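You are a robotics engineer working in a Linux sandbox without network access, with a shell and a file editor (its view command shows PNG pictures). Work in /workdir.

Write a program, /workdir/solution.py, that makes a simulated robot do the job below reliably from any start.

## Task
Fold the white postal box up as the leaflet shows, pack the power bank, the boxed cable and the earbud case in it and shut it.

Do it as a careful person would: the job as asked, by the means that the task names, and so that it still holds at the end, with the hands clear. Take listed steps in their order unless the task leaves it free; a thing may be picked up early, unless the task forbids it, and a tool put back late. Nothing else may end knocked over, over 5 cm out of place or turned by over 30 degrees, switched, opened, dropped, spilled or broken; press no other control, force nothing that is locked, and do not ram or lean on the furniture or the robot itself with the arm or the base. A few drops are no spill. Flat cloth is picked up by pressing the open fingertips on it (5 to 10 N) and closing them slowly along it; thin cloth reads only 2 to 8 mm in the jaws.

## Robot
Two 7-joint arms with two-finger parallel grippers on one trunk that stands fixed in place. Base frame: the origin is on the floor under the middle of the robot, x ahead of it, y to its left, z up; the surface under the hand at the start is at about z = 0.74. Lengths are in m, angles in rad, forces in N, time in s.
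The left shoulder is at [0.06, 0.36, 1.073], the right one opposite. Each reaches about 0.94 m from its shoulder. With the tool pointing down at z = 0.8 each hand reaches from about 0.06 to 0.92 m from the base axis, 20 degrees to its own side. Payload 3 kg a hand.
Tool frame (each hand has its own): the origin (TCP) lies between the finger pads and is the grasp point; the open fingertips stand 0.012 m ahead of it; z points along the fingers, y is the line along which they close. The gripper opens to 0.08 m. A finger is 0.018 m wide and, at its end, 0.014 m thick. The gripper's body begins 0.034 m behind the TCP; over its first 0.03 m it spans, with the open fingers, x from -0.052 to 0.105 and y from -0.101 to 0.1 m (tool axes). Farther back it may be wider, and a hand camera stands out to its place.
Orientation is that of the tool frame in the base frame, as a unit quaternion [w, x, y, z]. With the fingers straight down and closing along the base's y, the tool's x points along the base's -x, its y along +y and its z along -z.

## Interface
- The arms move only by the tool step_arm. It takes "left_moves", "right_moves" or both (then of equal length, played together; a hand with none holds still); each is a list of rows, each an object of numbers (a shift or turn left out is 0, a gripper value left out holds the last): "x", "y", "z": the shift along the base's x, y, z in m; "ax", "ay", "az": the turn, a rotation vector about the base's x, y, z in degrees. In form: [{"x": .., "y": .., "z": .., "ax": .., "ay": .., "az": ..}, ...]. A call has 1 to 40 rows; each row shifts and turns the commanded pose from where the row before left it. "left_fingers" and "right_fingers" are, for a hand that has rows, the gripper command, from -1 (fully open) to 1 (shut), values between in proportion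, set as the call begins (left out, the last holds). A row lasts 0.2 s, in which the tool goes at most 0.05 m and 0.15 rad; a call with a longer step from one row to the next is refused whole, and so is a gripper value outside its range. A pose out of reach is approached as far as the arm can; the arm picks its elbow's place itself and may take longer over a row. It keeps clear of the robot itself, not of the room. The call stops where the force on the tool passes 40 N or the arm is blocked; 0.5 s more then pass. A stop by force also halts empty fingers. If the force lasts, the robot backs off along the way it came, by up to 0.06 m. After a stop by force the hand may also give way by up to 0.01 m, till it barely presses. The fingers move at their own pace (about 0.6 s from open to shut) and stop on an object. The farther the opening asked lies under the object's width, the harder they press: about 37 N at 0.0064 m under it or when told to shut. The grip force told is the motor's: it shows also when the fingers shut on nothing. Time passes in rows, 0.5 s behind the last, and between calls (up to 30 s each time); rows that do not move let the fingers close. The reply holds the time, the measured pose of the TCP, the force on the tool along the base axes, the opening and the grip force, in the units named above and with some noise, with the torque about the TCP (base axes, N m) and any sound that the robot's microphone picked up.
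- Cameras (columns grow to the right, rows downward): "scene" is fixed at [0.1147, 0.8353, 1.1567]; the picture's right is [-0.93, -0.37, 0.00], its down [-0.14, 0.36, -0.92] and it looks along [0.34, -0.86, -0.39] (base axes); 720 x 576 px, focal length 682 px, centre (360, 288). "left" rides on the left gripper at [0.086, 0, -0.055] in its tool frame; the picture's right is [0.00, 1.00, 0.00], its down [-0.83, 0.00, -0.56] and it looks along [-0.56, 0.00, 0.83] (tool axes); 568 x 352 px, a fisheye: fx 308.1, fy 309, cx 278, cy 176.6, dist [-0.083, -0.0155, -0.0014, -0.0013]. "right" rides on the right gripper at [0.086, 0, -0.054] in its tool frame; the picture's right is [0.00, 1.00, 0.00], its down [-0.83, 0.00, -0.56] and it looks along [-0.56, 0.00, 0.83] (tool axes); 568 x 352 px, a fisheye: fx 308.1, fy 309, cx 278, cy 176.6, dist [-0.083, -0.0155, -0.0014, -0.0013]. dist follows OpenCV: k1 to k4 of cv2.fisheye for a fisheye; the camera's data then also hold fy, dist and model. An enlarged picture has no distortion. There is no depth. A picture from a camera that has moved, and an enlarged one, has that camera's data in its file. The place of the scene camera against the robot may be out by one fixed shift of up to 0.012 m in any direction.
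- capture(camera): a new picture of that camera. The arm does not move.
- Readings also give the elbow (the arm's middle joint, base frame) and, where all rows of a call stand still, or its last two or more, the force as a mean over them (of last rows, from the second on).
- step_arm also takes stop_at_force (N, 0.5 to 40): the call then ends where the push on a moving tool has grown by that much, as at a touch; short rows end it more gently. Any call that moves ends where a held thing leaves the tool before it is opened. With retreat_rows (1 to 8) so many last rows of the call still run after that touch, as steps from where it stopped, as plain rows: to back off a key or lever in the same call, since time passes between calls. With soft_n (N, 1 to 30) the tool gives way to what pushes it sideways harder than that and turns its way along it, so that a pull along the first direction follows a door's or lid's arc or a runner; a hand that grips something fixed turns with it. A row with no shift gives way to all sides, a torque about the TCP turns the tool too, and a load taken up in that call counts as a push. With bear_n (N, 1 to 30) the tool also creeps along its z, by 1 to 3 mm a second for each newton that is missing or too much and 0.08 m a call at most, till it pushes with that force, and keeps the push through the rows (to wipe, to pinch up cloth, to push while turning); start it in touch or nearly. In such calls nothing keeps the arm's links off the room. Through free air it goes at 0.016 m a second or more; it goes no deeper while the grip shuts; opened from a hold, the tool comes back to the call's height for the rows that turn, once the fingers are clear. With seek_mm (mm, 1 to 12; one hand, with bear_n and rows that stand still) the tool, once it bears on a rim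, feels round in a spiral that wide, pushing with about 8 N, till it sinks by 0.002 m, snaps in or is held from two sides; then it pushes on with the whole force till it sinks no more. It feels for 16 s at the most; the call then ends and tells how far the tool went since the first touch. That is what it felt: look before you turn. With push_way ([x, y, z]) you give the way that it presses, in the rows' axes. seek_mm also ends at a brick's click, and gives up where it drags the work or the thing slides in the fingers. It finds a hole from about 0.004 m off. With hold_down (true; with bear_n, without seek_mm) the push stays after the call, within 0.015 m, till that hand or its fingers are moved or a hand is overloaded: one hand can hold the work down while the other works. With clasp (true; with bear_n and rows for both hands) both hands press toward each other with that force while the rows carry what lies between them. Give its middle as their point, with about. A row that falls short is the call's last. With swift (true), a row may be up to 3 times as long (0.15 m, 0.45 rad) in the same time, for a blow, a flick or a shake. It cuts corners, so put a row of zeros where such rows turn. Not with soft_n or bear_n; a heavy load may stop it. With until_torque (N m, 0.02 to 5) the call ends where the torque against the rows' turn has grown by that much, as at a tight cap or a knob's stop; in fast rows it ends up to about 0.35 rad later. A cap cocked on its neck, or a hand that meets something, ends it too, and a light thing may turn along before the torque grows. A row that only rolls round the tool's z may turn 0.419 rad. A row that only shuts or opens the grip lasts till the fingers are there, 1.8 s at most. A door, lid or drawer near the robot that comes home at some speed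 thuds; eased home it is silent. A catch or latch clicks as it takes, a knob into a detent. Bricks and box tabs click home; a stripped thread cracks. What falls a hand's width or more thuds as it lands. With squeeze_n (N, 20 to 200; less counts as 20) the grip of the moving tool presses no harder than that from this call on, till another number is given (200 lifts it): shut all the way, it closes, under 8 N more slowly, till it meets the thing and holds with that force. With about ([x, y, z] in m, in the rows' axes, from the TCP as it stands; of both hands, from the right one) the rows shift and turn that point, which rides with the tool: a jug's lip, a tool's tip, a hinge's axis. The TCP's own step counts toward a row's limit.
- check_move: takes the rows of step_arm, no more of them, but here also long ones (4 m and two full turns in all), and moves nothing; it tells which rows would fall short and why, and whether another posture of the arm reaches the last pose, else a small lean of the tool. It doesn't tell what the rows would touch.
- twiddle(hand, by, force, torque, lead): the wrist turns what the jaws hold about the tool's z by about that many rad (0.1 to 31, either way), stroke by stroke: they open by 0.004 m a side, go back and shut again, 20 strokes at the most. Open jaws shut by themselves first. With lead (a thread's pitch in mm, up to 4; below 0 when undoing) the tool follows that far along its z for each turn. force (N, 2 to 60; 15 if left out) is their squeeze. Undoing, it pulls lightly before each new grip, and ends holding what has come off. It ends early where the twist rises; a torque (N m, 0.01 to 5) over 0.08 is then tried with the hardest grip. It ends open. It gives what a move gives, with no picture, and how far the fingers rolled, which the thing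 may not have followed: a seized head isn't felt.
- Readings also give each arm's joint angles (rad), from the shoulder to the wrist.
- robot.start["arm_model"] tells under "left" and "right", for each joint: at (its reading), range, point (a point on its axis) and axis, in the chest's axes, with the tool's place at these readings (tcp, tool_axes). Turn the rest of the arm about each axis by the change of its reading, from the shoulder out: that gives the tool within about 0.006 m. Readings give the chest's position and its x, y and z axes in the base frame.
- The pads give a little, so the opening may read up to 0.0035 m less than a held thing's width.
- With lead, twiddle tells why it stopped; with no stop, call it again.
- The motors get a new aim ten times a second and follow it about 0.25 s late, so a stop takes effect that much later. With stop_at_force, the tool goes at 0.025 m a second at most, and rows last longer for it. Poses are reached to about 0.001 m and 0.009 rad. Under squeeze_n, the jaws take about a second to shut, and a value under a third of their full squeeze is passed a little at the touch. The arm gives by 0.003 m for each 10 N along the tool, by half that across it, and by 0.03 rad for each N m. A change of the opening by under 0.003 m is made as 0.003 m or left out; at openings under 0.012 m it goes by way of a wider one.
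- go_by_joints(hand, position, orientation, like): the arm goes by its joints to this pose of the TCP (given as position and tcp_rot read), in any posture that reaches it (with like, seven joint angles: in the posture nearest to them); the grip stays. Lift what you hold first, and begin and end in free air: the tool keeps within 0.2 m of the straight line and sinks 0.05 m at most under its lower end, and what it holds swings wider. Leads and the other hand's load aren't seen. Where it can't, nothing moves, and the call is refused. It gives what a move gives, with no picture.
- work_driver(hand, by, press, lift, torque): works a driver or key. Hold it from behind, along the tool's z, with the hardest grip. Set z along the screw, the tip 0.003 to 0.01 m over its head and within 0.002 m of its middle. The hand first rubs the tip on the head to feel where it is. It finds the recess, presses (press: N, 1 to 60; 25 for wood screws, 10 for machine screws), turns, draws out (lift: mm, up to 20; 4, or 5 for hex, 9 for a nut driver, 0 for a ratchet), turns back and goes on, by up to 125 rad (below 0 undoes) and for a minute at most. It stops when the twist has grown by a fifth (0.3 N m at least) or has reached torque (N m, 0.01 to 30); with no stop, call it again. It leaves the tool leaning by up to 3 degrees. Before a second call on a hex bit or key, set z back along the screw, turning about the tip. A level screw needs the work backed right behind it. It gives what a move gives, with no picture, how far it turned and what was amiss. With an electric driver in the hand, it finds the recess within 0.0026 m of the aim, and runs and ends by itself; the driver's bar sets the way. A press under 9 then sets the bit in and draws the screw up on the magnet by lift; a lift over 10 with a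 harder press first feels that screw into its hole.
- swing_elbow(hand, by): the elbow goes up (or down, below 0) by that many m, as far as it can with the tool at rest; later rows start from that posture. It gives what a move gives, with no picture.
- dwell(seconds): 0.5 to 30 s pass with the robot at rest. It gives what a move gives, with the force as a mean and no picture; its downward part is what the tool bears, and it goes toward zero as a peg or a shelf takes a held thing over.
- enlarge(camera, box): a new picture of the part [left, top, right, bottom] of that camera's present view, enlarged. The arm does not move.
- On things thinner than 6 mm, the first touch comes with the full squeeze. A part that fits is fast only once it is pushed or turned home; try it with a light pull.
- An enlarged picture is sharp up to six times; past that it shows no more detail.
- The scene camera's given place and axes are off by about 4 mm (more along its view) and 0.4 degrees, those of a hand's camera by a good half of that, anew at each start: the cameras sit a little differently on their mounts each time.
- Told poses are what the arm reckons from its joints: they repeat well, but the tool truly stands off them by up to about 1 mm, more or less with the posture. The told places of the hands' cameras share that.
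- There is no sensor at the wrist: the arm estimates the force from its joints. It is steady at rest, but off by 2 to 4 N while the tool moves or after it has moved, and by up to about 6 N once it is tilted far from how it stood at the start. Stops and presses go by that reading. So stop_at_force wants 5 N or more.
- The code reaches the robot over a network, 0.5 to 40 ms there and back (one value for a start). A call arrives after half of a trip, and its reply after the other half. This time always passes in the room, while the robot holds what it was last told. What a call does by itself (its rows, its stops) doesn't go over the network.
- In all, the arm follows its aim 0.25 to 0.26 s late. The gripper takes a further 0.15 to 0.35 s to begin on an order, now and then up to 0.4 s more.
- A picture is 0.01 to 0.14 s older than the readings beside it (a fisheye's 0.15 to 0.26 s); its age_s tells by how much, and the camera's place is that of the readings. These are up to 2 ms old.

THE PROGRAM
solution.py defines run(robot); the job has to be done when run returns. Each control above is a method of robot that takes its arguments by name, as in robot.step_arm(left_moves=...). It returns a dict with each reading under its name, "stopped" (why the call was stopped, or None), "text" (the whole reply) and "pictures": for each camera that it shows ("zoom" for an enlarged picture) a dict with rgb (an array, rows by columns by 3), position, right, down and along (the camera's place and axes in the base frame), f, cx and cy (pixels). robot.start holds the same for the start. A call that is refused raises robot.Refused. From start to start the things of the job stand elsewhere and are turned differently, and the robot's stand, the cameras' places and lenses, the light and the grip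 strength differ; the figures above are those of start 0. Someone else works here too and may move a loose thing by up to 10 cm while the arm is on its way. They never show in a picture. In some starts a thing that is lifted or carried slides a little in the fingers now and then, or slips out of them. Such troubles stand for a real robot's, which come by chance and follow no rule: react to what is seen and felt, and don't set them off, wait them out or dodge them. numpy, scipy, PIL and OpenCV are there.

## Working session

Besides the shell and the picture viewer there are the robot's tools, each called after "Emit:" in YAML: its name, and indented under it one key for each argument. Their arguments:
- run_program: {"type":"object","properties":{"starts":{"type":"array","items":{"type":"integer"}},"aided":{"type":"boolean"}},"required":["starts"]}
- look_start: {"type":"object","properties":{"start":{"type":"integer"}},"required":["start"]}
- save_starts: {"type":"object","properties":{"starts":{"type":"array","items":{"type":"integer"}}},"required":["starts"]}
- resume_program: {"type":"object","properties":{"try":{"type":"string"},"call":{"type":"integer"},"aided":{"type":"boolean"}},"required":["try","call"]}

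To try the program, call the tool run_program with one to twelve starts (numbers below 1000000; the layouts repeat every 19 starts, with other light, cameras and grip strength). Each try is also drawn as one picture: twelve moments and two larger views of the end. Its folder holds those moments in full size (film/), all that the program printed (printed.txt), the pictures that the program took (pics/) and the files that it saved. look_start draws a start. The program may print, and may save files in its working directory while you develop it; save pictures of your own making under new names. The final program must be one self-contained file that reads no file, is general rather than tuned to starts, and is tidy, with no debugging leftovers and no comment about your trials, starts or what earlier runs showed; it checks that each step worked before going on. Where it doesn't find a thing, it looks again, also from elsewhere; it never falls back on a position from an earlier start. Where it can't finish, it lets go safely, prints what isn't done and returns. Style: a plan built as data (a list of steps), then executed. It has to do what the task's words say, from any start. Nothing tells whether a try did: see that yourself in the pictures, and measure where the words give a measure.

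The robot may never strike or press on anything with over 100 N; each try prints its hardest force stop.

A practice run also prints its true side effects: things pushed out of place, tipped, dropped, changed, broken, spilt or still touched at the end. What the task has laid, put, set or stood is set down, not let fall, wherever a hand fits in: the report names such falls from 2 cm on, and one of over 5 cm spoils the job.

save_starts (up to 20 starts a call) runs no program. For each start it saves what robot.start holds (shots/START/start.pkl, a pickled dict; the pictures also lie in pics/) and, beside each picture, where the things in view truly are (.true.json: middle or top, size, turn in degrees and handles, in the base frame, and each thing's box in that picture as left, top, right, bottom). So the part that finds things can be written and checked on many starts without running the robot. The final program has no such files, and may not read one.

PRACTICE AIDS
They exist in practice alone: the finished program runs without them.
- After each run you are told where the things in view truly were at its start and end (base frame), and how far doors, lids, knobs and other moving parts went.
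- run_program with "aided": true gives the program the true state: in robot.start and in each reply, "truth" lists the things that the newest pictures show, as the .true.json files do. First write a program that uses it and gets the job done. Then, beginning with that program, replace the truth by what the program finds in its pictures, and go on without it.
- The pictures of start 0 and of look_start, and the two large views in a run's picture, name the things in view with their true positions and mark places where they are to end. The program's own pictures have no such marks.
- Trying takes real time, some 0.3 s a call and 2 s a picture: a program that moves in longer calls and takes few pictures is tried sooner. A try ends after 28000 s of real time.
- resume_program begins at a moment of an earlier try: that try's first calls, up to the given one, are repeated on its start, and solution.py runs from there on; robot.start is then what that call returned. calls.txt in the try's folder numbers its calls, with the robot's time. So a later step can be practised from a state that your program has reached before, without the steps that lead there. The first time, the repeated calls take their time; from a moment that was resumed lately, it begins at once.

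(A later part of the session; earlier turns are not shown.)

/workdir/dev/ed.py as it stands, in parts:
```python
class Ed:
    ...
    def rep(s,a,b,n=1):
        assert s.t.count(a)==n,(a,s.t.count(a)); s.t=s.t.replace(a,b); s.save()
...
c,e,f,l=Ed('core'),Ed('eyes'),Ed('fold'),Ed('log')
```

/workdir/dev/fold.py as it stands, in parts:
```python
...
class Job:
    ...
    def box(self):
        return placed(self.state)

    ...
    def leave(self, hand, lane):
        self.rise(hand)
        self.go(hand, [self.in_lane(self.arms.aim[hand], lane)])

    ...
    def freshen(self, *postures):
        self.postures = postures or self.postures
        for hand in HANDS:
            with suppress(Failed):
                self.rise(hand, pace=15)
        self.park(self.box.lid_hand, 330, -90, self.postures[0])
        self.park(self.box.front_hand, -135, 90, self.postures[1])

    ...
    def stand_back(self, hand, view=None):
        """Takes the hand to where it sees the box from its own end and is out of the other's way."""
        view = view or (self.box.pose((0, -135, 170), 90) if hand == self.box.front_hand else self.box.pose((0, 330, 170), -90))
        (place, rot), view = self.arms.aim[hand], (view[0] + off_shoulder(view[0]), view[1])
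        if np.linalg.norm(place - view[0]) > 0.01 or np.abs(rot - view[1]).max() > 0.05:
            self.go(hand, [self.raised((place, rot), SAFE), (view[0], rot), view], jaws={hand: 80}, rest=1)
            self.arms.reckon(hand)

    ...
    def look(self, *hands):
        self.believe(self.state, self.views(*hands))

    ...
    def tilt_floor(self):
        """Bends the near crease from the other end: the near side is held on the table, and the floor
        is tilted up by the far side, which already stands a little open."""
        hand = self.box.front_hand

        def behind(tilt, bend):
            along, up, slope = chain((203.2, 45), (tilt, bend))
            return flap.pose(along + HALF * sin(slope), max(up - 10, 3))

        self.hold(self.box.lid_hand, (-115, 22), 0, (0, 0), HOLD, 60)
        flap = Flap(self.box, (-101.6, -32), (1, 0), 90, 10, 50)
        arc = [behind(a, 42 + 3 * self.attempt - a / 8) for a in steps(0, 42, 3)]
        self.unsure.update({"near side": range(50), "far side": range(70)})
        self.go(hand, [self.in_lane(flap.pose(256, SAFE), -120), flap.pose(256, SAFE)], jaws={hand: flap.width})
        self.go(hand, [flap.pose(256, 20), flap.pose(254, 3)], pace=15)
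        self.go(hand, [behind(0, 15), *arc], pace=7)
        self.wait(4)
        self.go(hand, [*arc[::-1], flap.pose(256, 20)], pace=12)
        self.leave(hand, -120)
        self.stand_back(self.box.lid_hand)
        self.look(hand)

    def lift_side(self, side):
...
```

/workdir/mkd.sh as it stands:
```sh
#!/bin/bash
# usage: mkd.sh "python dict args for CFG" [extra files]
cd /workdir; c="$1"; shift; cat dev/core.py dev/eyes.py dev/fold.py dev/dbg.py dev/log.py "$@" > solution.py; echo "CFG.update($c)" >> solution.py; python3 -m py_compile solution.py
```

```bash
cd /workdir && python3 - <<'E'
exec(open('/workdir/dev/ed.py').read())
f.rep("""        self.leave(hand, -120)
        self.stand_back(self.box.lid_hand)
        self.look(hand)
""","""        self.leave(hand, -120)
        self.freshen()
        self.look(hand)
""")
E
cat dev/ed.py; ./mkd.sh "last=99"; grep -n "self.leave(hand, -120)" -A2 dev/fold.py
```

```text
class Ed:
    def __init__(s,n): s.p='/workdir/dev/%s.py'%n; s.t=open(s.p).read()
    def rep(s,a,b,n=1):
        assert s.t.count(a)==n,(a,s.t.count(a)); s.t=s.t.replace(a,b); s.save()
    def between(s,a,b,new):
        i=s.t.index(a); j=s.t.index(b,i) if b else len(s.t); s.t=s.t[:i]+new+s.t[j:]; s.save()
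    def save(s): open(s.p,'w').write(s.t)
c,e,f,l=Ed('core'),Ed('eyes'),Ed('fold'),Ed('log')
596:        self.leave(hand, -120)
597-        self.freshen()
598-        self.look(hand)
--
610:            self.leave(hand, -120)
611-            self.look(hand)
612-
```

Emit:
run_program:
  starts: [9,17,47,55,31,38]
  aided: true

```text
start 9: the program ran to its end; ended at 1473 s after 796 calls; force stops 2, the hardest at 48 N; side effects: none; picture: runs/142_start9/film.png
truly, at the start (base frame, m): white postal box middle [0.372, 0.027, 0.741], turned -6.0 degrees; power bank middle [0.45, 0.487, 0.75], turned 154.0 degrees; white postal box inside top [0.372, 0.029, 0.743], turned -6.0 degrees; boxed cable middle [0.369, -0.252, 0.75], turned 57.0 degrees; earbud case middle [0.249, -0.221, 0.75], turned -21.0 degrees; box leaflet middle [0.663, 0.137, 0.873], turned -91.0 degrees; white postal box right lid wing middle [0.507, 0.21, 0.741], turned to 0.0 degrees (shut 90.0, open 0.0); white postal box right back ear middle [0.506, 0.112, 0.741], turned to 0.0 degrees (shut 90.0, open 0.0); white postal box lid flap middle [0.404, 0.308, 0.741], turned to 0.0 degrees (shut 90.0, open 0.0); white postal box lid middle [0.394, 0.219, 0.741], turned to 0.0 degrees (shut 90.0, open 0.0); white postal box back wall middle [0.383, 0.126, 0.741], turned to -0.0 degrees (shut 90.0, open 0.0); white postal box right front ear middle [0.484, -0.088, 0.741], turned to -0.0 degrees (shut 90.0, open 0.0); white postal box right side middle [0.495, 0.013, 0.741], turned to 0.0 degrees (shut 90.0, open 0.0); white postal box left lid wing middle [0.28, 0.235, 0.741], turned to 0.0 degrees (shut 90.0, open 0.0); white postal box inner wall middle [0.355,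 -0.122, 0.741], turned to 0.0 degrees (shut 90.0, open 0.0); white postal box wall top middle [0.358, -0.097, 0.741], turned to -0.0 degrees (shut 90.0, open 0.0)
truly, at the end (base frame, m): white postal box middle [0.362, -0.21, 0.741], turned 0.0 degrees; power bank middle [0.314, -0.205, 0.753], turned 90.0 degrees; white postal box inside top [0.362, -0.208, 0.743], turned 0.0 degrees; boxed cable middle [0.41, -0.205, 0.753], turned 90.0 degrees; earbud case middle [0.361, -0.232, 0.753], turned -91.0 degrees; white postal box wall top middle [0.361, -0.283, 0.787], turned to 79.8 degrees (shut 90.0, open 0.0); white postal box lid flap middle [0.361, -0.275, 0.772], turned to 87.7 degrees (shut 90.0, open 0.0); white postal box front wall middle [0.361, -0.287, 0.764], turned to 89.5 degrees (shut 90.0, open 0.0); white postal box inner wall middle [0.361, -0.28, 0.766], turned to 99.2 degrees (shut 90.0, open 0.0); white postal box right lid wing middle [0.458, -0.206, 0.771], turned to 92.8 degrees (shut 90.0, open 0.0); white postal box right side middle [0.463, -0.21, 0.764], turned to 89.4 degrees (shut 90.0, open 0.0); white postal box lid middle [0.362, -0.203, 0.788], turned to 91.6 degrees (shut 90.0, open 0.0); box leaflet middle [0.663, 0.137, 0.873], turned -91.0 degrees; white postal box left front ear middle [0.288, -0.283, 0.764], turned to 89.6 degrees (shut 90.0, open 0.0); white postal box right back ear middle [0.438, -0.137, 0.764], turned to 89.3 degrees (shut 90.0, open 0.0); white postal box back wall middle [0.362, -0.132, 0.764], turned to 87.1 degrees (shut 90.0, open 0.0)
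truly, parts that move: white postal box right lid wing turns from 90 (shut) to 0 (open) degrees: 0 at the start, 0 to 155.8 on the way, 92.8 at the end; white postal box right back ear turns from 90 (shut) to 0 (open) degrees: 0 at the start, -39.1 to 152.2 on the way, 89.3 at the end; white postal box lid flap turns from 90 (shut) to 0 (open) degrees: 0 at the start, 0 to 135.5 on the way, 87.7 at the end; white postal box lid turns from 90 (shut) to 0 (open) degrees: 0 at the start, -0.1 to 91.9 on the way, 91.6 at the end; white postal box back wall turns from 90 (shut) to 0 (open) degrees: -0 at the start, -1.1 to 90.6 on the way, 87.1 at the end; white postal box right front ear turns from 90 (shut) to 0 (open) degrees: -0 at the start, -39.1 to 153.4 on the way, 89.6 at the end; white postal box right side turns from 90 (shut) to 0 (open) degrees: 0 at the start, 0 to 149 on the way, 89.4 at the end; white postal box left lid wing turns from 90 (shut) to 0 (open) degrees: 0 at the start, 0 to 154.9 on the way, 92.3 at the end
[4] the arm stopped: stopped in row 4 (right hand): the arm was blocked (arm near the robot's body); the commanded
[5] the arm stopped: row 7 (row 7: the arm would meet the other arm; short by 0.005 m and 0.0 rad)
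[13] the arm stopped: stopped in row 3 (right hand): the force on the tool passed its limit at 47 N (the readings a
[13] look x4 357 [5.5 1.1 2.2] wtop=0/23 iwall=-10/10 fside=89/77 fbear=-38/-20 nbear=-38/-14 fwall=80/?
[13] look x2 366 [ 6.9 -0.2  2. ] fwall=80/54 wtop=0/23 iwall=-10/10 fside=89/77 nside=89/77
[13] the arm stopped: stopped in row 5 (right hand): the force on the tool passed its limit at 48 N (the readings a
[13] heard click, click
[17] the arm stopped: row 11 (row 11: the arm would meet the other arm; short by 0.005 m and 0.017 rad)
[32] look 791 [-1.2 16.4  0.1] bwall=104/87 lid=73/92
fside=42/24 nside=8/10 fside=21/25 nside=6/? nside=42/32 fside=17/24 fside=89/89 nside=89/88 ffear=88/90 nfear=88/91 iwall=13/9 fwall=39/39 iwall=10/10 fwall=57/? iwall=61/? fbear=92/89 nbear=50/44 nbear=94/93 fwing=25/26 fwing=91/93 nwing=27/28 nwing=91/92 lflap=1/1 lflap=30/31 lflap=66/67
[32] END call 796 t=1473

start 17: the program ran to its end; ended at 1416 s after 854 calls; force stops 1, the hardest at 42 N; side effects: none; picture: runs/142_start17/film.png
truly, at the start (base frame, m): white postal box middle [0.624, 0.084, 0.741], turned 177.0 degrees; power bank middle [0.559, 0.386, 0.75], turned 111.0 degrees; white postal box inside top [0.624, 0.082, 0.743], turned 177.0 degrees; boxed cable middle [0.49, -0.417, 0.75], turned -48.0 degrees; earbud case middle [0.524, -0.281, 0.75], turned 26.0 degrees; white postal box inner wall middle [0.631, 0.234, 0.741], turned to 0.0 degrees (shut 90.0, open 0.0); white postal box wall top middle [0.63, 0.209, 0.741], turned to -0.0 degrees (shut 90.0, open 0.0); white postal box front wall middle [0.628, 0.183, 0.741], turned to -0.0 degrees (shut 90.0, open 0.0); white postal box right front ear middle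 [0.505, 0.191, 0.741], turned to -0.0 degrees (shut 90.0, open 0.0); white postal box right side middle [0.5, 0.09, 0.741], turned to 0.0 degrees (shut 90.0, open 0.0); white postal box left front ear middle [0.752, 0.18, 0.741], turned to -0.0 degrees (shut 90.0, open 0.0); white postal box lid flap middle [0.61, -0.199, 0.741], turned to 0.0 degrees (shut 90.0, open 0.0); white postal box right lid wing middle [0.501, -0.107, 0.741], turned to 0.0 degrees (shut 90.0, open 0.0); white postal box left side middle [0.748, 0.078, 0.741], turned to 0.0 degrees (shut 90.0, open 0.0); white postal box lid middle [0.615, -0.109, 0.741], turned to 0.0 degrees (shut 90.0, open 0.0); white postal box back wall middle [0.619, -0.015, 0.741], turned to -0.0 degrees (shut 90.0, open 0.0)
truly, at the end (base frame, m): white postal box middle [0.555, 0.066, 0.741], turned -177.0 degrees; white postal box wall top middle [0.551, 0.139, 0.787], turned to 80.4 degrees (shut 90.0, open 0.0); white postal box front wall middle [0.551, 0.142, 0.764], turned to 89.4 degrees (shut 90.0, open 0.0); white postal box lid flap middle [0.552, 0.131, 0.768], turned to 86.8 degrees (shut 90.0, open 0.0); white postal box inner wall middle [0.551, 0.135, 0.766], turned to 98.6 degrees (shut 90.0, open 0.0); white postal box lid middle [0.555, 0.058, 0.787], turned to 92.7 degrees (shut 90.0, open 0.0); white postal box left side middle [0.657, 0.071, 0.764], turned to 89.2 degrees (shut 90.0, open 0.0); white postal box right lid wing middle [0.46, 0.056, 0.769], turned to 93.4 degrees (shut 90.0, open 0.0); white postal box right side middle [0.453, 0.06, 0.764], turned to 89.2 degrees (shut 90.0, open 0.0); white postal box back wall middle [0.559, -0.012, 0.764], turned to 87.2 degrees (shut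 90.0, open 0.0); white postal box right back ear middle [0.483, -0.012, 0.764], turned to 89.3 degrees (shut 90.0, open 0.0); box leaflet middle [0.949, 0.055, 0.873], turned -95.0 degrees
truly, parts that move: white postal box inner wall turns from 90 (shut) to 0 (open) degrees: 0 at the start, 0 to 109.7 on the way, 98.6 at the end; white postal box wall top turns from 90 (shut) to 0 (open) degrees: -0 at the start, -0.9 to 97.8 on the way, 80.4 at the end; white postal box front wall turns from 90 (shut) to 0 (open) degrees: -0 at the start, -0 to 101.5 on the way, 89.4 at the end; white postal box right front ear turns from 90 (shut) to 0 (open) degrees: -0 at the start, -42.1 to 154.4 on the way, 89.6 at the end; white postal box right side turns from 90 (shut) to 0 (open) degrees: 0 at the start, 0 to 149.8 on the way, 89.2 at the end; white postal box left front ear turns from 90 (shut) to 0 (open) degrees: -0 at the start, -27.8 to 155.1 on the way, 89.6 at the end; white postal box lid flap turns from 90 (shut) to 0 (open) degrees: 0 at the start, 0 to 132.1 on the way, 86.8 at the end; white postal box right lid wing turns from 90 (shut) to 0 (open) degrees: 0 at the start, 0 to 157 on the way, 93.4 at the end
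[13] the arm stopped: stopped in row 3 (left hand): the force on the tool passed its limit at 42 N (the readings ar
[13] heard click, click
[27] the lid flap is lifted by only -0 mm
[27] the lid flap is lifted by only -0 mm
[32] look 849 [-0.6 13.4 -0.2] bwall=102/87 lid=76/93
fside=32/27 nside=9/8 fside=27/27 nside=34/32 fside=87/87 nside=90/89 ffear=86/? nfear=89/? iwall=11/7 iwall=22/16 fwall=29/36 iwall=39/17 fwall=56/54 iwall=47/17 fbear=92/? nbear=94/? fwing=26/26 fwing=93/94 nwing=13/16 nwing=94/94 lflap=1/1 lflap=-1/0 lflap=-1/0 lflap=-1/0 lflap=-1/0 lflap=-1/0 lflap=23/25 lflap=66/66
[32] END call 854 t=1416

start 47: the program ran to its end; ended at 1380 s after 734 calls; force stops 3, the hardest at 49 N; side effects: none; picture: runs/142_start47/film.png
truly, at the start (base frame, m): white postal box middle [0.372, 0.027, 0.741], turned -6.0 degrees; power bank middle [0.45, 0.487, 0.75], turned 154.0 degrees; white postal box inside top [0.372, 0.029, 0.743], turned -6.0 degrees; boxed cable middle [0.369, -0.253, 0.75], turned 57.0 degrees; earbud case middle [0.249, -0.221, 0.75], turned -21.0 degrees; box leaflet middle [0.663, 0.137, 0.873], turned -91.0 degrees; white postal box right front ear middle [0.484, -0.088, 0.741], turned to -0.0 degrees (shut 90.0, open 0.0); white postal box right lid wing middle [0.507, 0.209, 0.741], turned to 0.0 degrees (shut 90.0, open 0.0); white postal box right side middle [0.495, 0.013, 0.741], turned to 0.0 degrees (shut 90.0, open 0.0); white postal box right back ear middle [0.506, 0.111, 0.741], turned to 0.0 degrees (shut 90.0, open 0.0); white postal box inner wall middle [0.355, -0.122, 0.741], turned to 0.0 degrees (shut 90.0, open 0.0); white postal box wall top middle [0.358, -0.097, 0.741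], turned to -0.0 degrees (shut 90.0, open 0.0); white postal box front wall middle [0.361, -0.071, 0.741], turned to -0.0 degrees (shut 90.0, open 0.0); white postal box lid middle [0.394, 0.219, 0.741], turned to 0.0 degrees (shut 90.0, open 0.0); white postal box lid flap middle [0.404, 0.308, 0.741], turned to 0.0 degrees (shut 90.0, open 0.0); white postal box back wall middle [0.383, 0.126, 0.741], turned to -0.0 degrees (shut 90.0, open 0.0)
truly, at the end (base frame, m): white postal box middle [0.355, -0.208, 0.741], turned 0.0 degrees; power bank middle [0.305, -0.207, 0.753], turned 90.0 degrees; white postal box inside top [0.355, -0.207, 0.743], turned 0.0 degrees; boxed cable middle [0.403, -0.202, 0.753], turned 90.0 degrees; earbud case middle [0.353, -0.232, 0.753], turned -91.0 degrees; white postal box wall top middle [0.355, -0.282, 0.787], turned to 82.2 degrees (shut 90.0, open 0.0); white postal box front wall middle [0.355, -0.285, 0.764], turned to 89.4 degrees (shut 90.0, open 0.0); white postal box lid flap middle [0.355, -0.274, 0.767], turned to 86.9 degrees (shut 90.0, open 0.0); white postal box inner wall middle [0.355, -0.278, 0.765], turned to 96.8 degrees (shut 90.0, open 0.0); white postal box right lid wing middle [0.451, -0.205, 0.769], turned to 94.1 degrees (shut 90.0, open 0.0); white postal box right side middle [0.457, -0.209, 0.764], turned to 90.0 degrees (shut 90.0, open 0.0); white postal box lid middle [0.355, -0.202, 0.786], turned to 92.8 degrees (shut 90.0, open 0.0); box leaflet middle [0.663, 0.137, 0.873], turned -91.0 degrees; white postal box left front ear middle [0.282, -0.282, 0.764], turned to 89.6 degrees (shut 90.0, open 0.0); white postal box right back ear middle [0.431, -0.135, 0.764], turned to 89.4 degrees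 (shut 90.0, open 0.0); white postal box back wall middle [0.355, -0.131, 0.764], turned to 87.7 degrees (shut 90.0, open 0.0)
truly, parts that move: white postal box right front ear turns from 90 (shut) to 0 (open) degrees: -0 at the start, -43.4 to 153.4 on the way, 89.6 at the end; white postal box right lid wing turns from 90 (shut) to 0 (open) degrees: 0 at the start, 0 to 158 on the way, 94.1 at the end; white postal box right side turns from 90 (shut) to 0 (open) degrees: 0 at the start, 0 to 150.1 on the way, 90 at the end; white postal box right back ear turns from 90 (shut) to 0 (open) degrees: 0 at the start, -43.4 to 156.6 on the way, 89.4 at the end; white postal box inner wall turns from 90 (shut) to 0 (open) degrees: 0 at the start, 0 to 103.4 on the way, 96.8 at the end; white postal box wall top turns from 90 (shut) to 0 (open) degrees: -0 at the start, -0 to 98.1 on the way, 82.2 at the end; white postal box front wall turns from 90 (shut) to 0 (open) degrees: -0 at the start, -0.1 to 100.5 on the way, 89.4 at the end; white postal box lid turns from 90 (shut) to 0 (open) degrees: 0 at the start, -0.1 to 92.8 on the way, 92.8 at the end
[1] the arm stopped: stopped in row 32 (right hand): the held thing left the tool; the commanded pose is now the m
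[5] the arm stopped: row 13 (row 13: the arm would meet the other arm; short by 0.004 m and 0.0 rad)
[13] the arm stopped: stopped in row 3 (right hand): the force on the tool passed its limit at 49 N (the readings a
[13] heard click, click
[30] the power bank doesn't reach the bottom
[32] look 729 [-2.9 12.4 -0.2] bwall=98/88 lid=108/93
fside=19/24 nside=8/10 fside=21/24 nside=43/33 fside=40/44 fside=90/90 nside=89/88 ffear=88/? nfear=88/? iwall=13/8 fwall=39/39 iwall=11/10 fwall=52/? iwall=70/10 fbear=86/? nbear=88/? fwing=25/25 fwing=92/94 nwing=18/17 nwing=90/91 lflap=20/20 lflap=66/67
[32] END call 734 t=1380

start 55: the program ran to its end; ended at 1326 s after 733 calls; force stops 3, the hardest at 44 N; side effects: none; picture: runs/142_start55/film.png
truly, at the start (base frame, m): white postal box middle [0.624, 0.084, 0.741], turned 177.0 degrees; power bank middle [0.559, 0.386, 0.75], turned 111.0 degrees; white postal box inside top [0.624, 0.082, 0.743], turned 177.0 degrees; boxed cable middle [0.49, -0.417, 0.75], turned -48.0 degrees; earbud case middle [0.524, -0.281, 0.75], turned 26.0 degrees; white postal box inner wall middle [0.631, 0.235, 0.741], turned to 0.0 degrees (shut 90.0, open 0.0); white postal box wall top middle [0.63, 0.209, 0.741], turned to -0.0 degrees (shut 90.0, open 0.0); white postal box front wall middle [0.628, 0.183, 0.741], turned to -0.0 degrees (shut 90.0, open 0.0); white postal box left front ear middle [0.752, 0.18, 0.741], turned to -0.0 degrees (shut 90.0, open 0.0); white postal box right front ear middle [0.505, 0.192, 0.741], turned to -0.0 degrees (shut 90.0, open 0.0); white postal box lid flap middle [0.611, -0.198, 0.741], turned to 0.0 degrees (shut 90.0, open 0.0); white postal box lid middle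 [0.615, -0.109, 0.741], turned to 0.0 degrees (shut 90.0, open 0.0); white postal box right lid wing middle [0.501, -0.106, 0.741], turned to 0.0 degrees (shut 90.0, open 0.0); white postal box left side middle [0.748, 0.078, 0.741], turned to 0.0 degrees (shut 90.0, open 0.0); white postal box right side middle [0.5, 0.09, 0.741], turned to 0.0 degrees (shut 90.0, open 0.0); white postal box left lid wing middle [0.729, -0.117, 0.741], turned to 0.0 degrees (shut 90.0, open 0.0)
truly, at the end (base frame, m): white postal box middle [0.557, 0.041, 0.741], turned 180.0 degrees; white postal box wall top middle [0.557, 0.115, 0.787], turned to 79.8 degrees (shut 90.0, open 0.0); white postal box lid flap middle [0.557, 0.106, 0.772], turned to 87.8 degrees (shut 90.0, open 0.0); white postal box front wall middle [0.557, 0.118, 0.764], turned to 89.5 degrees (shut 90.0, open 0.0); white postal box inner wall middle [0.557, 0.111, 0.766], turned to 99.1 degrees (shut 90.0, open 0.0); white postal box lid middle [0.557, 0.034, 0.788], turned to 91.5 degrees (shut 90.0, open 0.0); white postal box right lid wing middle [0.46, 0.038, 0.771], turned to 91.9 degrees (shut 90.0, open 0.0); white postal box left side middle [0.659, 0.041, 0.764], turned to 89.0 degrees (shut 90.0, open 0.0); white postal box right side middle [0.455, 0.042, 0.764], turned to 89.0 degrees (shut 90.0, open 0.0); white postal box back wall middle [0.556, -0.037, 0.764], turned to 87.1 degrees (shut 90.0, open 0.0); box leaflet middle [0.949, 0.055, 0.873], turned -95.0 degrees
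truly, parts that move: white postal box inner wall turns from 90 (shut) to 0 (open) degrees: 0 at the start, 0 to 109.1 on the way, 99.1 at the end; white postal box wall top turns from 90 (shut) to 0 (open) degrees: -0 at the start, -0 to 97.9 on the way, 79.8 at the end; white postal box front wall turns from 90 (shut) to 0 (open) degrees: -0 at the start, -0.1 to 103.8 on the way, 89.5 at the end; white postal box left front ear turns from 90 (shut) to 0 (open) degrees: -0 at the start, -26.2 to 152.5 on the way, 89.6 at the end; white postal box right front ear turns from 90 (shut) to 0 (open) degrees: -0 at the start, -34.9 to 155.1 on the way, 89.6 at the end; white postal box lid flap turns from 90 (shut) to 0 (open) degrees: 0 at the start, 0 to 130.9 on the way, 87.8 at the end; white postal box lid turns from 90 (shut) to 0 (open) degrees: 0 at the start, -0.1 to 91.5 on the way, 91.5 at the end; white postal box right lid wing turns from 90 (shut) to 0 (open) degrees: 0 at the start, 0 to 154.8 on the way, 91.9 at the end
[13] the arm stopped: stopped in row 3 (left hand): the force on the tool passed its limit at 42 N (the readings ar
[13] look x4 334 [-3.6 -2.2  0.7] fwall=58/56 wtop=0/21 iwall=33/10 nside=87/73 nbear=-38/-16
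[13] the arm stopped: stopped in row 3 (left hand): the force on the tool passed its limit at 44 N (the readings ar
[13] the arm stopped: stopped in row 6 (left hand): the force on the tool passed its limit at 42 N (the readings ar
[13] heard click, click
[32] look 728 [ 0.6 14.4  0.2] bwall=102/87 lid=75/92
fside=30/27 nside=10/9 fside=29/27 nside=36/32 fside=86/87 nside=87/88 ffear=86/? nfear=87/? iwall=15/10 fwall=38/37 iwall=10/11 fwall=59/57 iwall=34/11 fwall=60/57 iwall=63/11 fbear=88/? nbear=88/? fwing=26/27 fwing=91/93 nwing=17/19 nwing=93/92 lflap=23/25 lflap=65/66
[32] END call 733 t=1326

start 31: the program ran to its end; ended at 842 s after 515 calls; force stops 6, the hardest at 45 N; side effects: none; picture: runs/142_start31/film.png
truly, at the start (base frame, m): white postal box middle [0.404, -0.066, 0.741], turned 4.0 degrees; power bank middle [0.445, 0.389, 0.75], turned 9.0 degrees; white postal box inside top [0.403, -0.065, 0.743], turned 4.0 degrees; boxed cable middle [0.44, -0.433, 0.75], turned -31.0 degrees; earbud case middle [0.521, -0.348, 0.75], turned -4.0 degrees; white postal box inner wall middle [0.415, -0.217, 0.741], turned to 0.0 degrees (shut 90.0, open 0.0); white postal box wall top middle [0.413, -0.191, 0.741], turned to -0.0 degrees (shut 90.0, open 0.0); white postal box front wall middle [0.411, -0.165, 0.741], turned to -0.0 degrees (shut 90.0, open 0.0); white postal box right lid wing middle [0.503, 0.138, 0.741], turned to 0.0 degrees (shut 90.0, open 0.0); white postal box left front ear middle [0.287, -0.177, 0.741], turned to -0.0 degrees (shut 90.0, open 0.0); box leaflet middle [0.698, -0.054, 0.873], turned -79.0 degrees; white postal box right front ear middle [0.535, -0.159, 0.741], turned to -0.0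 degrees (shut 90.0, open 0.0); white postal box right back ear middle [0.52, 0.041, 0.741], turned to 0.0 degrees (shut 90.0, open 0.0); white postal box lid middle [0.389, 0.126, 0.741], turned to 0.0 degrees (shut 90.0, open 0.0); white postal box lid flap middle [0.383, 0.216, 0.741], turned to 0.0 degrees (shut 90.0, open 0.0); white postal box right side middle [0.527, -0.057, 0.741], turned to 0.0 degrees (shut 90.0, open 0.0)
truly, at the end (base frame, m): white postal box middle [0.382, 0.035, 0.742], turned 0.0 degrees; power bank middle [0.446, 0.495, 0.75], turned 0.0 degrees; white postal box inside top [0.382, 0.036, 0.743], turned 0.0 degrees; boxed cable middle [0.44, -0.433, 0.75], turned -31.0 degrees; earbud case middle [0.521, -0.348, 0.75], turned -4.0 degrees; white postal box inner wall middle [0.383, -0.112, 0.762], turned to 9.3 degrees (shut 90.0, open 0.0); white postal box wall top middle [0.383, -0.089, 0.751], turned to 7.0 degrees (shut 90.0, open 0.0); white postal box front wall middle [0.383, -0.064, 0.746], turned to 10.6 degrees (shut 90.0, open 0.0); white postal box right front ear middle [0.463, -0.038, 0.771], turned to 90.2 degrees (shut 90.0, open 0.0); white postal box left front ear middle [0.302, -0.039, 0.771], turned to 90.9 degrees (shut 90.0, open 0.0); white postal box right side middle [0.49, 0.035, 0.763], turned to 74.0 degrees (shut 90.0, open 0.0); white postal box left side middle [0.274, 0.034, 0.763], turned to 73.5 degrees (shut 90.0, open 0.0); white postal box lid flap middle [0.38, 0.318, 0.741], turned to 0.0 degrees (shut 90.0, open 0.0); white postal box back wall middle [0.381, 0.134, 0.742], turned to -0.1 degrees (shut 90.0, open 0.0); white postal box right back ear middle [0.495, 0.133, 0.761], turned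 to -14.4 degrees (shut 90.0, open 0.0); white postal box left back ear middle [0.267, 0.132, 0.761], turned to -14.8 degrees (shut 90.0, open 0.0)
truly, parts that move: white postal box inner wall turns from 90 (shut) to 0 (open) degrees: 0 at the start, 0 to 41.3 on the way, 9.3 at the end; white postal box wall top turns from 90 (shut) to 0 (open) degrees: -0 at the start, -0 to 29.3 on the way, 7 at the end; white postal box front wall turns from 90 (shut) to 0 (open) degrees: -0 at the start, -4 to 104.8 on the way, 10.6 at the end; white postal box right lid wing turns from 90 (shut) to 0 (open) degrees: 0 at the start, 0 to 0.1 on the way, 0.1 at the end; white postal box left front ear turns from 90 (shut) to 0 (open) degrees: -0 at the start, -31.6 to 156.2 on the way, 90.9 at the end; white postal box right front ear turns from 90 (shut) to 0 (open) degrees: -0 at the start, -30.4 to 154.6 on the way, 90.2 at the end; white postal box right back ear turns from 90 (shut) to 0 (open) degrees: 0 at the start, -30.4 to 0 on the way, -14.4 at the end; white postal box lid turns from 90 (shut) to 0 (open) degrees: 0 at the start, -0.1 to 0.1 on the way, 0.1 at the end
[13] the arm stopped: stopped in row 3 (right hand): the force on the tool passed its limit at 45 N (the readings a
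[13] look x4 289 [9.1 0.5 2.5] wtop=0/12 iwall=-16/18 fside=88/74 fbear=-38/-14 nbear=-38/-15 fwall=85/?
[13] look x2 298 [7.9 1.7 2.1] fwall=85/55 wtop=0/12 iwall=-16/18 fside=88/74 nside=88/74
[13] the tabs haven't clicked home
[13] look x4 333 [7.2 0.8 2. ] fside=88/74 fbear=-38/-14 nside=88/74 nbear=-38/-15
[13] the tabs haven't clicked home
[13] look x4 394 [9.2 0.8 2.4] fwall=85/11 wtop=0/7 iwall=-16/9 fside=88/74 fbear=-38/-14 nbear=-38/-15
[13] the tabs haven't clicked home
[13] look x4 438 [8.8 1.2 2.2] wtop=0/7 iwall=-16/9 fside=88/74 fbear=-38/-14 nbear=-38/-15
[13] the tabs haven't clicked home
[13] look x4 482 [8.3 0.3 2.6] wtop=0/7 iwall=-16/9 fbear=-38/-14 nbear=-38/-15
[13] the tabs haven't clicked home
fside=27/24 nside=9/10 fside=24/24 nside=35/32 fside=88/88 nside=88/88 ffear=90/? nfear=90/? iwall=11/10 iwall=19/17 fwall=28/36 iwall=40/18
[13] NOT DONE

start 38: the program ran to its end; ended at 1221 s after 679 calls; force stops 2, the hardest at 50 N; side effects: none; picture: runs/142_start38/film.png
truly, at the start (base frame, m): white postal box middle [0.406, -0.054, 0.741], turned -5.0 degrees; power bank middle [0.386, 0.402, 0.75], turned 32.0 degrees; white postal box inside top [0.406, -0.052, 0.743], turned -5.0 degrees; boxed cable middle [0.396, -0.313, 0.75], turned -123.0 degrees; earbud case middle [0.538, -0.275, 0.75], turned 25.0 degrees; white postal box right lid wing middle [0.536, 0.133, 0.741], turned to 0.0 degrees (shut 90.0, open 0.0); white postal box right front ear middle [0.522, -0.165, 0.741], turned to -0.0 degrees (shut 90.0, open 0.0); white postal box lid middle [0.422, 0.139, 0.741], turned to 0.0 degrees (shut 90.0, open 0.0); box leaflet middle [0.745, 0.115, 0.873], turned -83.0 degrees; white postal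 box lid flap middle [0.429, 0.228, 0.741], turned to 0.0 degrees (shut 90.0, open 0.0); white postal box right back ear middle [0.538, 0.035, 0.741], turned to 0.0 degrees (shut 90.0, open 0.0); white postal box back wall middle [0.414, 0.045, 0.741], turned to -0.0 degrees (shut 90.0, open 0.0); white postal box left lid wing middle [0.309, 0.151, 0.741], turned to 0.0 degrees (shut 90.0, open 0.0); white postal box inner wall middle [0.394, -0.204, 0.741], turned to 0.0 degrees (shut 90.0, open 0.0); white postal box right side middle [0.53, -0.064, 0.741], turned to 0.0 degrees (shut 90.0, open 0.0); white postal box wall top middle [0.396, -0.178, 0.741], turned to -0.0 degrees (shut 90.0, open 0.0)
truly, at the end (base frame, m): white postal box middle [0.422, -0.015, 0.741], turned -2.0 degrees; power bank middle [0.372, -0.011, 0.753], turned 87.0 degrees; white postal box inside top [0.422, -0.014, 0.743], turned -2.0 degrees; boxed cable middle [0.471, -0.01, 0.753], turned -92.0 degrees; earbud case middle [0.42, -0.037, 0.753], turned 87.0 degrees; white postal box wall top middle [0.419, -0.089, 0.787], turned to 80.3 degrees (shut 90.0, open 0.0); white postal box lid flap middle [0.419, -0.08, 0.779], turned to 89.5 degrees (shut 90.0, open 0.0); white postal box right front ear middle [0.492, -0.092, 0.765], turned to 89.6 degrees (shut 90.0, open 0.0); white postal box front wall middle [0.419, -0.092, 0.764], turned to 89.4 degrees (shut 90.0, open 0.0); white postal box inner wall middle [0.419, -0.085, 0.766], turned to 98.7 degrees (shut 90.0, open 0.0); white postal box lid middle [0.422, -0.008, 0.792], turned to 88.9 degrees (shut 90.0, open 0.0); white postal box right lid wing middle [0.518, -0.016, 0.775], turned to 93.3 degrees (shut 90.0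, open 0.0); white postal box left front ear middle [0.346, -0.086, 0.765], turned to 89.6 degrees (shut 90.0, open 0.0); white postal box right side middle [0.524, -0.019, 0.764], turned to 89.0 degrees (shut 90.0, open 0.0); white postal box left lid wing middle [0.326, -0.008, 0.775], turned to 92.9 degrees (shut 90.0, open 0.0); white postal box left side middle [0.32, -0.011, 0.764], turned to 89.0 degrees (shut 90.0, open 0.0)
truly, parts that move: white postal box right lid wing turns from 90 (shut) to 0 (open) degrees: 0 at the start, 0 to 156.6 on the way, 93.3 at the end; white postal box right front ear turns from 90 (shut) to 0 (open) degrees: -0 at the start, -28.9 to 154.2 on the way, 89.6 at the end; white postal box lid turns from 90 (shut) to 0 (open) degrees: 0 at the start, -0.1 to 89.3 on the way, 88.9 at the end; white postal box lid flap turns from 90 (shut) to 0 (open) degrees: 0 at the start, 0 to 136 on the way, 89.5 at the end; white postal box right back ear turns from 90 (shut) to 0 (open) degrees: 0 at the start, -28.8 to 155 on the way, 91.6 at the end; white postal box back wall turns from 90 (shut) to 0 (open) degrees: -0 at the start, -0.1 to 90.6 on the way, 86.8 at the end; white postal box left lid wing turns from 90 (shut) to 0 (open) degrees: 0 at the start, 0 to 155.8 on the way, 92.9 at the end; white postal box inner wall turns from 90 (shut) to 0 (open) degrees: 0 at the start, 0 to 109 on the way, 98.7 at the end
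[13] the arm stopped: stopped in row 3 (right hand): the force on the tool passed its limit at 45 N (the readings a
[13] look x4 311 [ 8.6 -1.2  2.2] fwall=78/56 wtop=0/22 iwall=-2/11 ffear=85/90 nbear=-38/-14
[13] the arm stopped: stopped in row 5 (right hand): the force on the tool passed its limit at 50 N (the readings a
[13] heard click, click
[16] look 412 [-0.4 -1.1 -0.9] nbear=-38/-14 fbear=88/?
[25] look 524 [-3.6 -0.8 -0.4] nwing=92/93
[32] look 674 [-2.2 20.1 -0.2] bwall=105/87 lid=71/89
fside=39/27 nside=6/8 fside=25/27 nside=42/32 fside=87/88 nside=89/88 ffear=85/? nfear=90/? iwall=15/10 fwall=38/37 iwall=9/11 fwall=56/? iwall=64/11 nbear=92/90 fwing=26/27 fwing=92/93 nwing=14/15 lflap=22/23 lflap=68/68
[32] END call 679 t=1221
```

```bash
cd /workdir && cat lg.sh; for s in 9 17 47 55 31 38; do echo "--- $s"; awk '/===== 13/{p=1} p{print; n++} n>9{exit}' runs/142_start$s/log.txt | cut -c1-200; done
```

```text
#!/bin/bash
# usage: lg.sh RUN from to : log lines of plan steps from..to
d=/workdir/runs/$1; [ -d $d ] || d=$(ls -d /workdir/runs/$1* | tail -1); awk -v a=$2 -v b=${3:-$2} '/^=====/{on=($2>=a&&$2<=b)} on' $d/log.txt | sed -e 's/  */ /g; s/\[ /[/g; s/ step / /' | cut -c1-${W:-170}
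--- 9
===== 13 roll the inner wall in call 325
326 t573 step *L [ 1.6 46.  14.1] F[0 1 2] o80   e57 j1.2 e36 j0.6
327 t574 step *L [-0.3 62.9 13.8] F[-1  0  1] o80   e58 j1.2 e36 j0.6
328 t575 step *L [-0.2 62.7 13.8] F[-1  0  1] o80   e58 j1.2 e36 j0.6
329 t576 step *L [-0.4 62.6  3.4] F[-2  2 20] o80   e58 j1.2 e36 j0.6
330 t577 step *L [-0.4 62.5  3.3] F[-1  0 22] o80   e58 j1.2 e36 j0.6
331 t578 step *L [-0.4 62.5  3.3] F[-1  1 25] o80   e58 j1.2 e36 j0.6
332 t582 step L [-0.4 62.5  3.3] F[-3  2 25] o80 *W [  -2.3 -193.    81.5] F[0 0 2] o42 d[-2.3  0.2 -0.6]   e58 j1.2 e49 j-0.2
333 t583 step L [-0.5 62.5  3.3] F[-2  1 24] o80 *W [  -2.4 -171.    24.5] F[ 1 -1  1] o42 d[-2.4 -0.2 -0.4]   e58 j1.2 e49 j-0.4
334 t588 step L [-0.6 62.6  3.6] F[-2  3 25] o80 *W [ -2.  -96.2  57.3] F[ 1 -7  0] o42   e58 j1.2 e42 j-0.4
--- 17
===== 13 roll the inner wall in call 320
321 t515 step *L [-1.  45.9 13.4] F[-1  0 -2] o80   e49 j1.0 e36 j0.8
322 t516 step *L [ 0.3 61.5 13.7] F[-1  1  0] o80   e49 j1.0 e37 j0.7
323 t517 step *L [-0.  61.9 13.6] F[-1  0  0] o80   e49 j1.0 e37 j0.7
324 t519 step *L [ 0.8 62.1  3.6] F[-3  5 14] o80   e49 j1.0 e36 j0.7
325 t520 step *L [ 0.8 62.1  3.5] F[-3  1 20] o80   e49 j1.0 e36 j0.7
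326 t521 step *L [ 0.8 62.1  3.5] F[-2  3 24] o80   e49 j1.0 e36 j0.7
327 t524 step *W [   0.5 -192.3   81.1] F[ 0 -3  0] o42 L [ 0.8 62.   3.5] F[-2  3 24] o80   e57 j0.4 e36 j0.7
328 t525 step *W [   0.4 -169.9   24.1] F[-1 -1 -1] o42 L [ 0.8 62.   3.5] F[-2  3 24] o80   e56 j0.3 e36 j0.7
329 t530 step *W [  0.4 -95.2  56.4] F[-1 -2 -1] o42 L [ 0.8 62.1  3.8] F[-2  4 24] o80   e51 j0.3 e37 j0.8
--- 47
===== 13 roll the inner wall in call 312
313 t564 step *L [ 0.4 44.4 13.4] F[ 2  0 -2] o80   e57 j1.2 e35 j0.6
314 t565 step *L [ 0.  62.1 13.3] F[ 1 -1  0] o80   e58 j1.2 e35 j0.6
315 t566 step *L [ 0.1 61.9 13.3] F[ 1 -1  0] o80   e58 j1.2 e35 j0.6
316 t567 step *L [ 0.4 61.5  3.6] F[-1  3 21] o80   e58 j1.2 e35 j0.6
317 t568 step *L [ 0.4 61.5  3.6] F[ 1  0 23] o80   e58 j1.2 e35 j0.6
318 t569 step *L [ 0.4 61.5  3.5] F[ 1  0 25] o80   e58 j1.2 e35 j0.6
319 t573 step L [ 0.4 61.5  3.5] F[ 0 -1 26] o80 *W [  -1.1 -191.7   81.1] F[0 0 3] o42 d[-1.1  1.4 -1.1]   e58 j1.2 e49 j-0.2
320 t574 step L [ 0.4 61.4  3.5] F[ 1  0 25] o80 *W [  -1.1 -169.6   24.1] F[-1  1  2] o42 d[-1.1  1.2 -0.9]   e58 j1.2 e49 j-0.4
321 t579 step L [ 0.3 61.6  3.8] F[ 1  1 26] o80 *W [ -1.3 -94.9  57. ] F[ 0 -4  0] o41   e58 j1.2 e42 j-0.4
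--- 55
===== 13 roll the inner wall in call 301
302 t495 step *L [-2.6 44.9 13.7] F[1 0 0] o80   e50 j1.0 e35 j0.8
303 t496 step *L [ 0.2 60.9 14. ] F[2 0 0] o80   e50 j1.0 e36 j0.8
304 t497 step *L [ 0.1 60.9 13.8] F[1 0 0] o80   e50 j1.0 e36 j0.8
305 t498 step *L [-0.  61.5  2.9] F[-1  4 12] o80   e50 j1.0 e36 j0.7
306 t500 step *L [ 0.1 61.5  2.8] F[ 0  1 20] o80   e50 j1.0 e36 j0.7
307 t500 step *L [ 0.1 61.5  2.8] F[-1  2 22] o80   e50 j1.0 e36 j0.7
308 t501 step *L [ 0.1 61.5  2.8] F[ 2  0 23] o80   e50 j1.0 e36 j0.7
309 t505 step *W [  -0.4 -192.9   80.9] F[0 0 1] o42 L [-0.  61.5  2.8] F[ 2  0 24] o80   e58 j0.5 e36 j0.7
310 t506 step *W [   0.4 -171.3   24.7] F[-1  2 -1] o42 L [-0.  61.5  2.8] F[ 2  0 23] o80   e56 j0.3 e36 j0.7
--- 31
===== 13 roll the inner wall in call 257
258 t441 step *L [-0.6 45.3 13.5] F[ 0 -1  0] o80   e56 j1.2 e52 j1.1
259 t442 step *L [-0.9 61.9 13.5] F[-1 -1 -1] o80   e58 j1.2 e52 j1.1
260 t442 step *L [-0.6 61.9 13.6] F[-1 -1  0] o80   e58 j1.2 e52 j1.1
261 t444 step *L [-0.3 62.6  3.2] F[-2  3 17] o80   e57 j1.2 e52 j1.1
262 t445 step *L [-0.3 62.6  3.2] F[ 0  0 22] o80   e57 j1.2 e52 j1.1
263 t446 step *L [-0.3 62.6  3.1] F[ 0  1 24] o80   e57 j1.2 e52 j1.1
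264 t450 step L [-0.4 62.6  3.2] F[ 0 -2 24] o80 *W [   0.4 -193.5   81.8] F[2 0 0] o42   e57 j1.2 e62 j0.4
265 t451 step L [-0.4 62.6  3.2] F[ 0 -2 23] o80 *W [   0.5 -171.    24.6] F[ 3 -1  1] o42   e57 j1.2 e60 j0.3
266 t456 step L [-0.5 63.   3.5] F[-1 -1 26] o80 *W [  1.5 -96.4  57.9] F[ 2 -3  1] o41 d[ 1.4 -1.3  0.7]   e57 j1.2 e56 j0.4
--- 38
===== 13 roll the inner wall in call 279
280 t474 step *L [-1.2 46.5 13.7] F[-1  1 -1] o80   e48 j1.0 e20 j0.8
281 t475 step *L [ 0.  62.2 14.5] F[-1  1  0] o80   e49 j1.0 e20 j0.8
282 t476 step *L [ 0.3 62.5 14.5] F[-1  1  0] o80   e49 j1.0 e20 j0.8
283 t477 step *L [ 0.4 62.5  3.4] F[ 0  4 15] o80   e48 j0.9 e20 j0.8
284 t478 step *L [ 0.4 62.5  3.3] F[-3  4 20] o80   e48 j0.9 e20 j0.8
285 t479 step *L [ 0.4 62.5  3.2] F[-2  1 25] o80   e48 j0.9 e20 j0.8
286 t483 step L [ 0.5 62.5  3.2] F[-2  0 25] o80 *W [  -1.1 -193.8   81.8] F[3 1 0] o42   e48 j0.9 e23 j0.8
287 t484 step L [ 0.5 62.5  3.2] F[-2  1 25] o80 *W [  -1.3 -171.5   24.8] F[3 0 0] o42 d[-1.4 -0.7 -0.2]   e48 j0.9 e16 j1.0
288 t489 step L [ 0.5 62.7  3.5] F[-1  2 25] o80 *W [ -1.4 -96.2  56.9] F[ 3 -2  0] o41 d[-1.4 -1.  -0.3]   e49 j0.9 e17 j0.8
```

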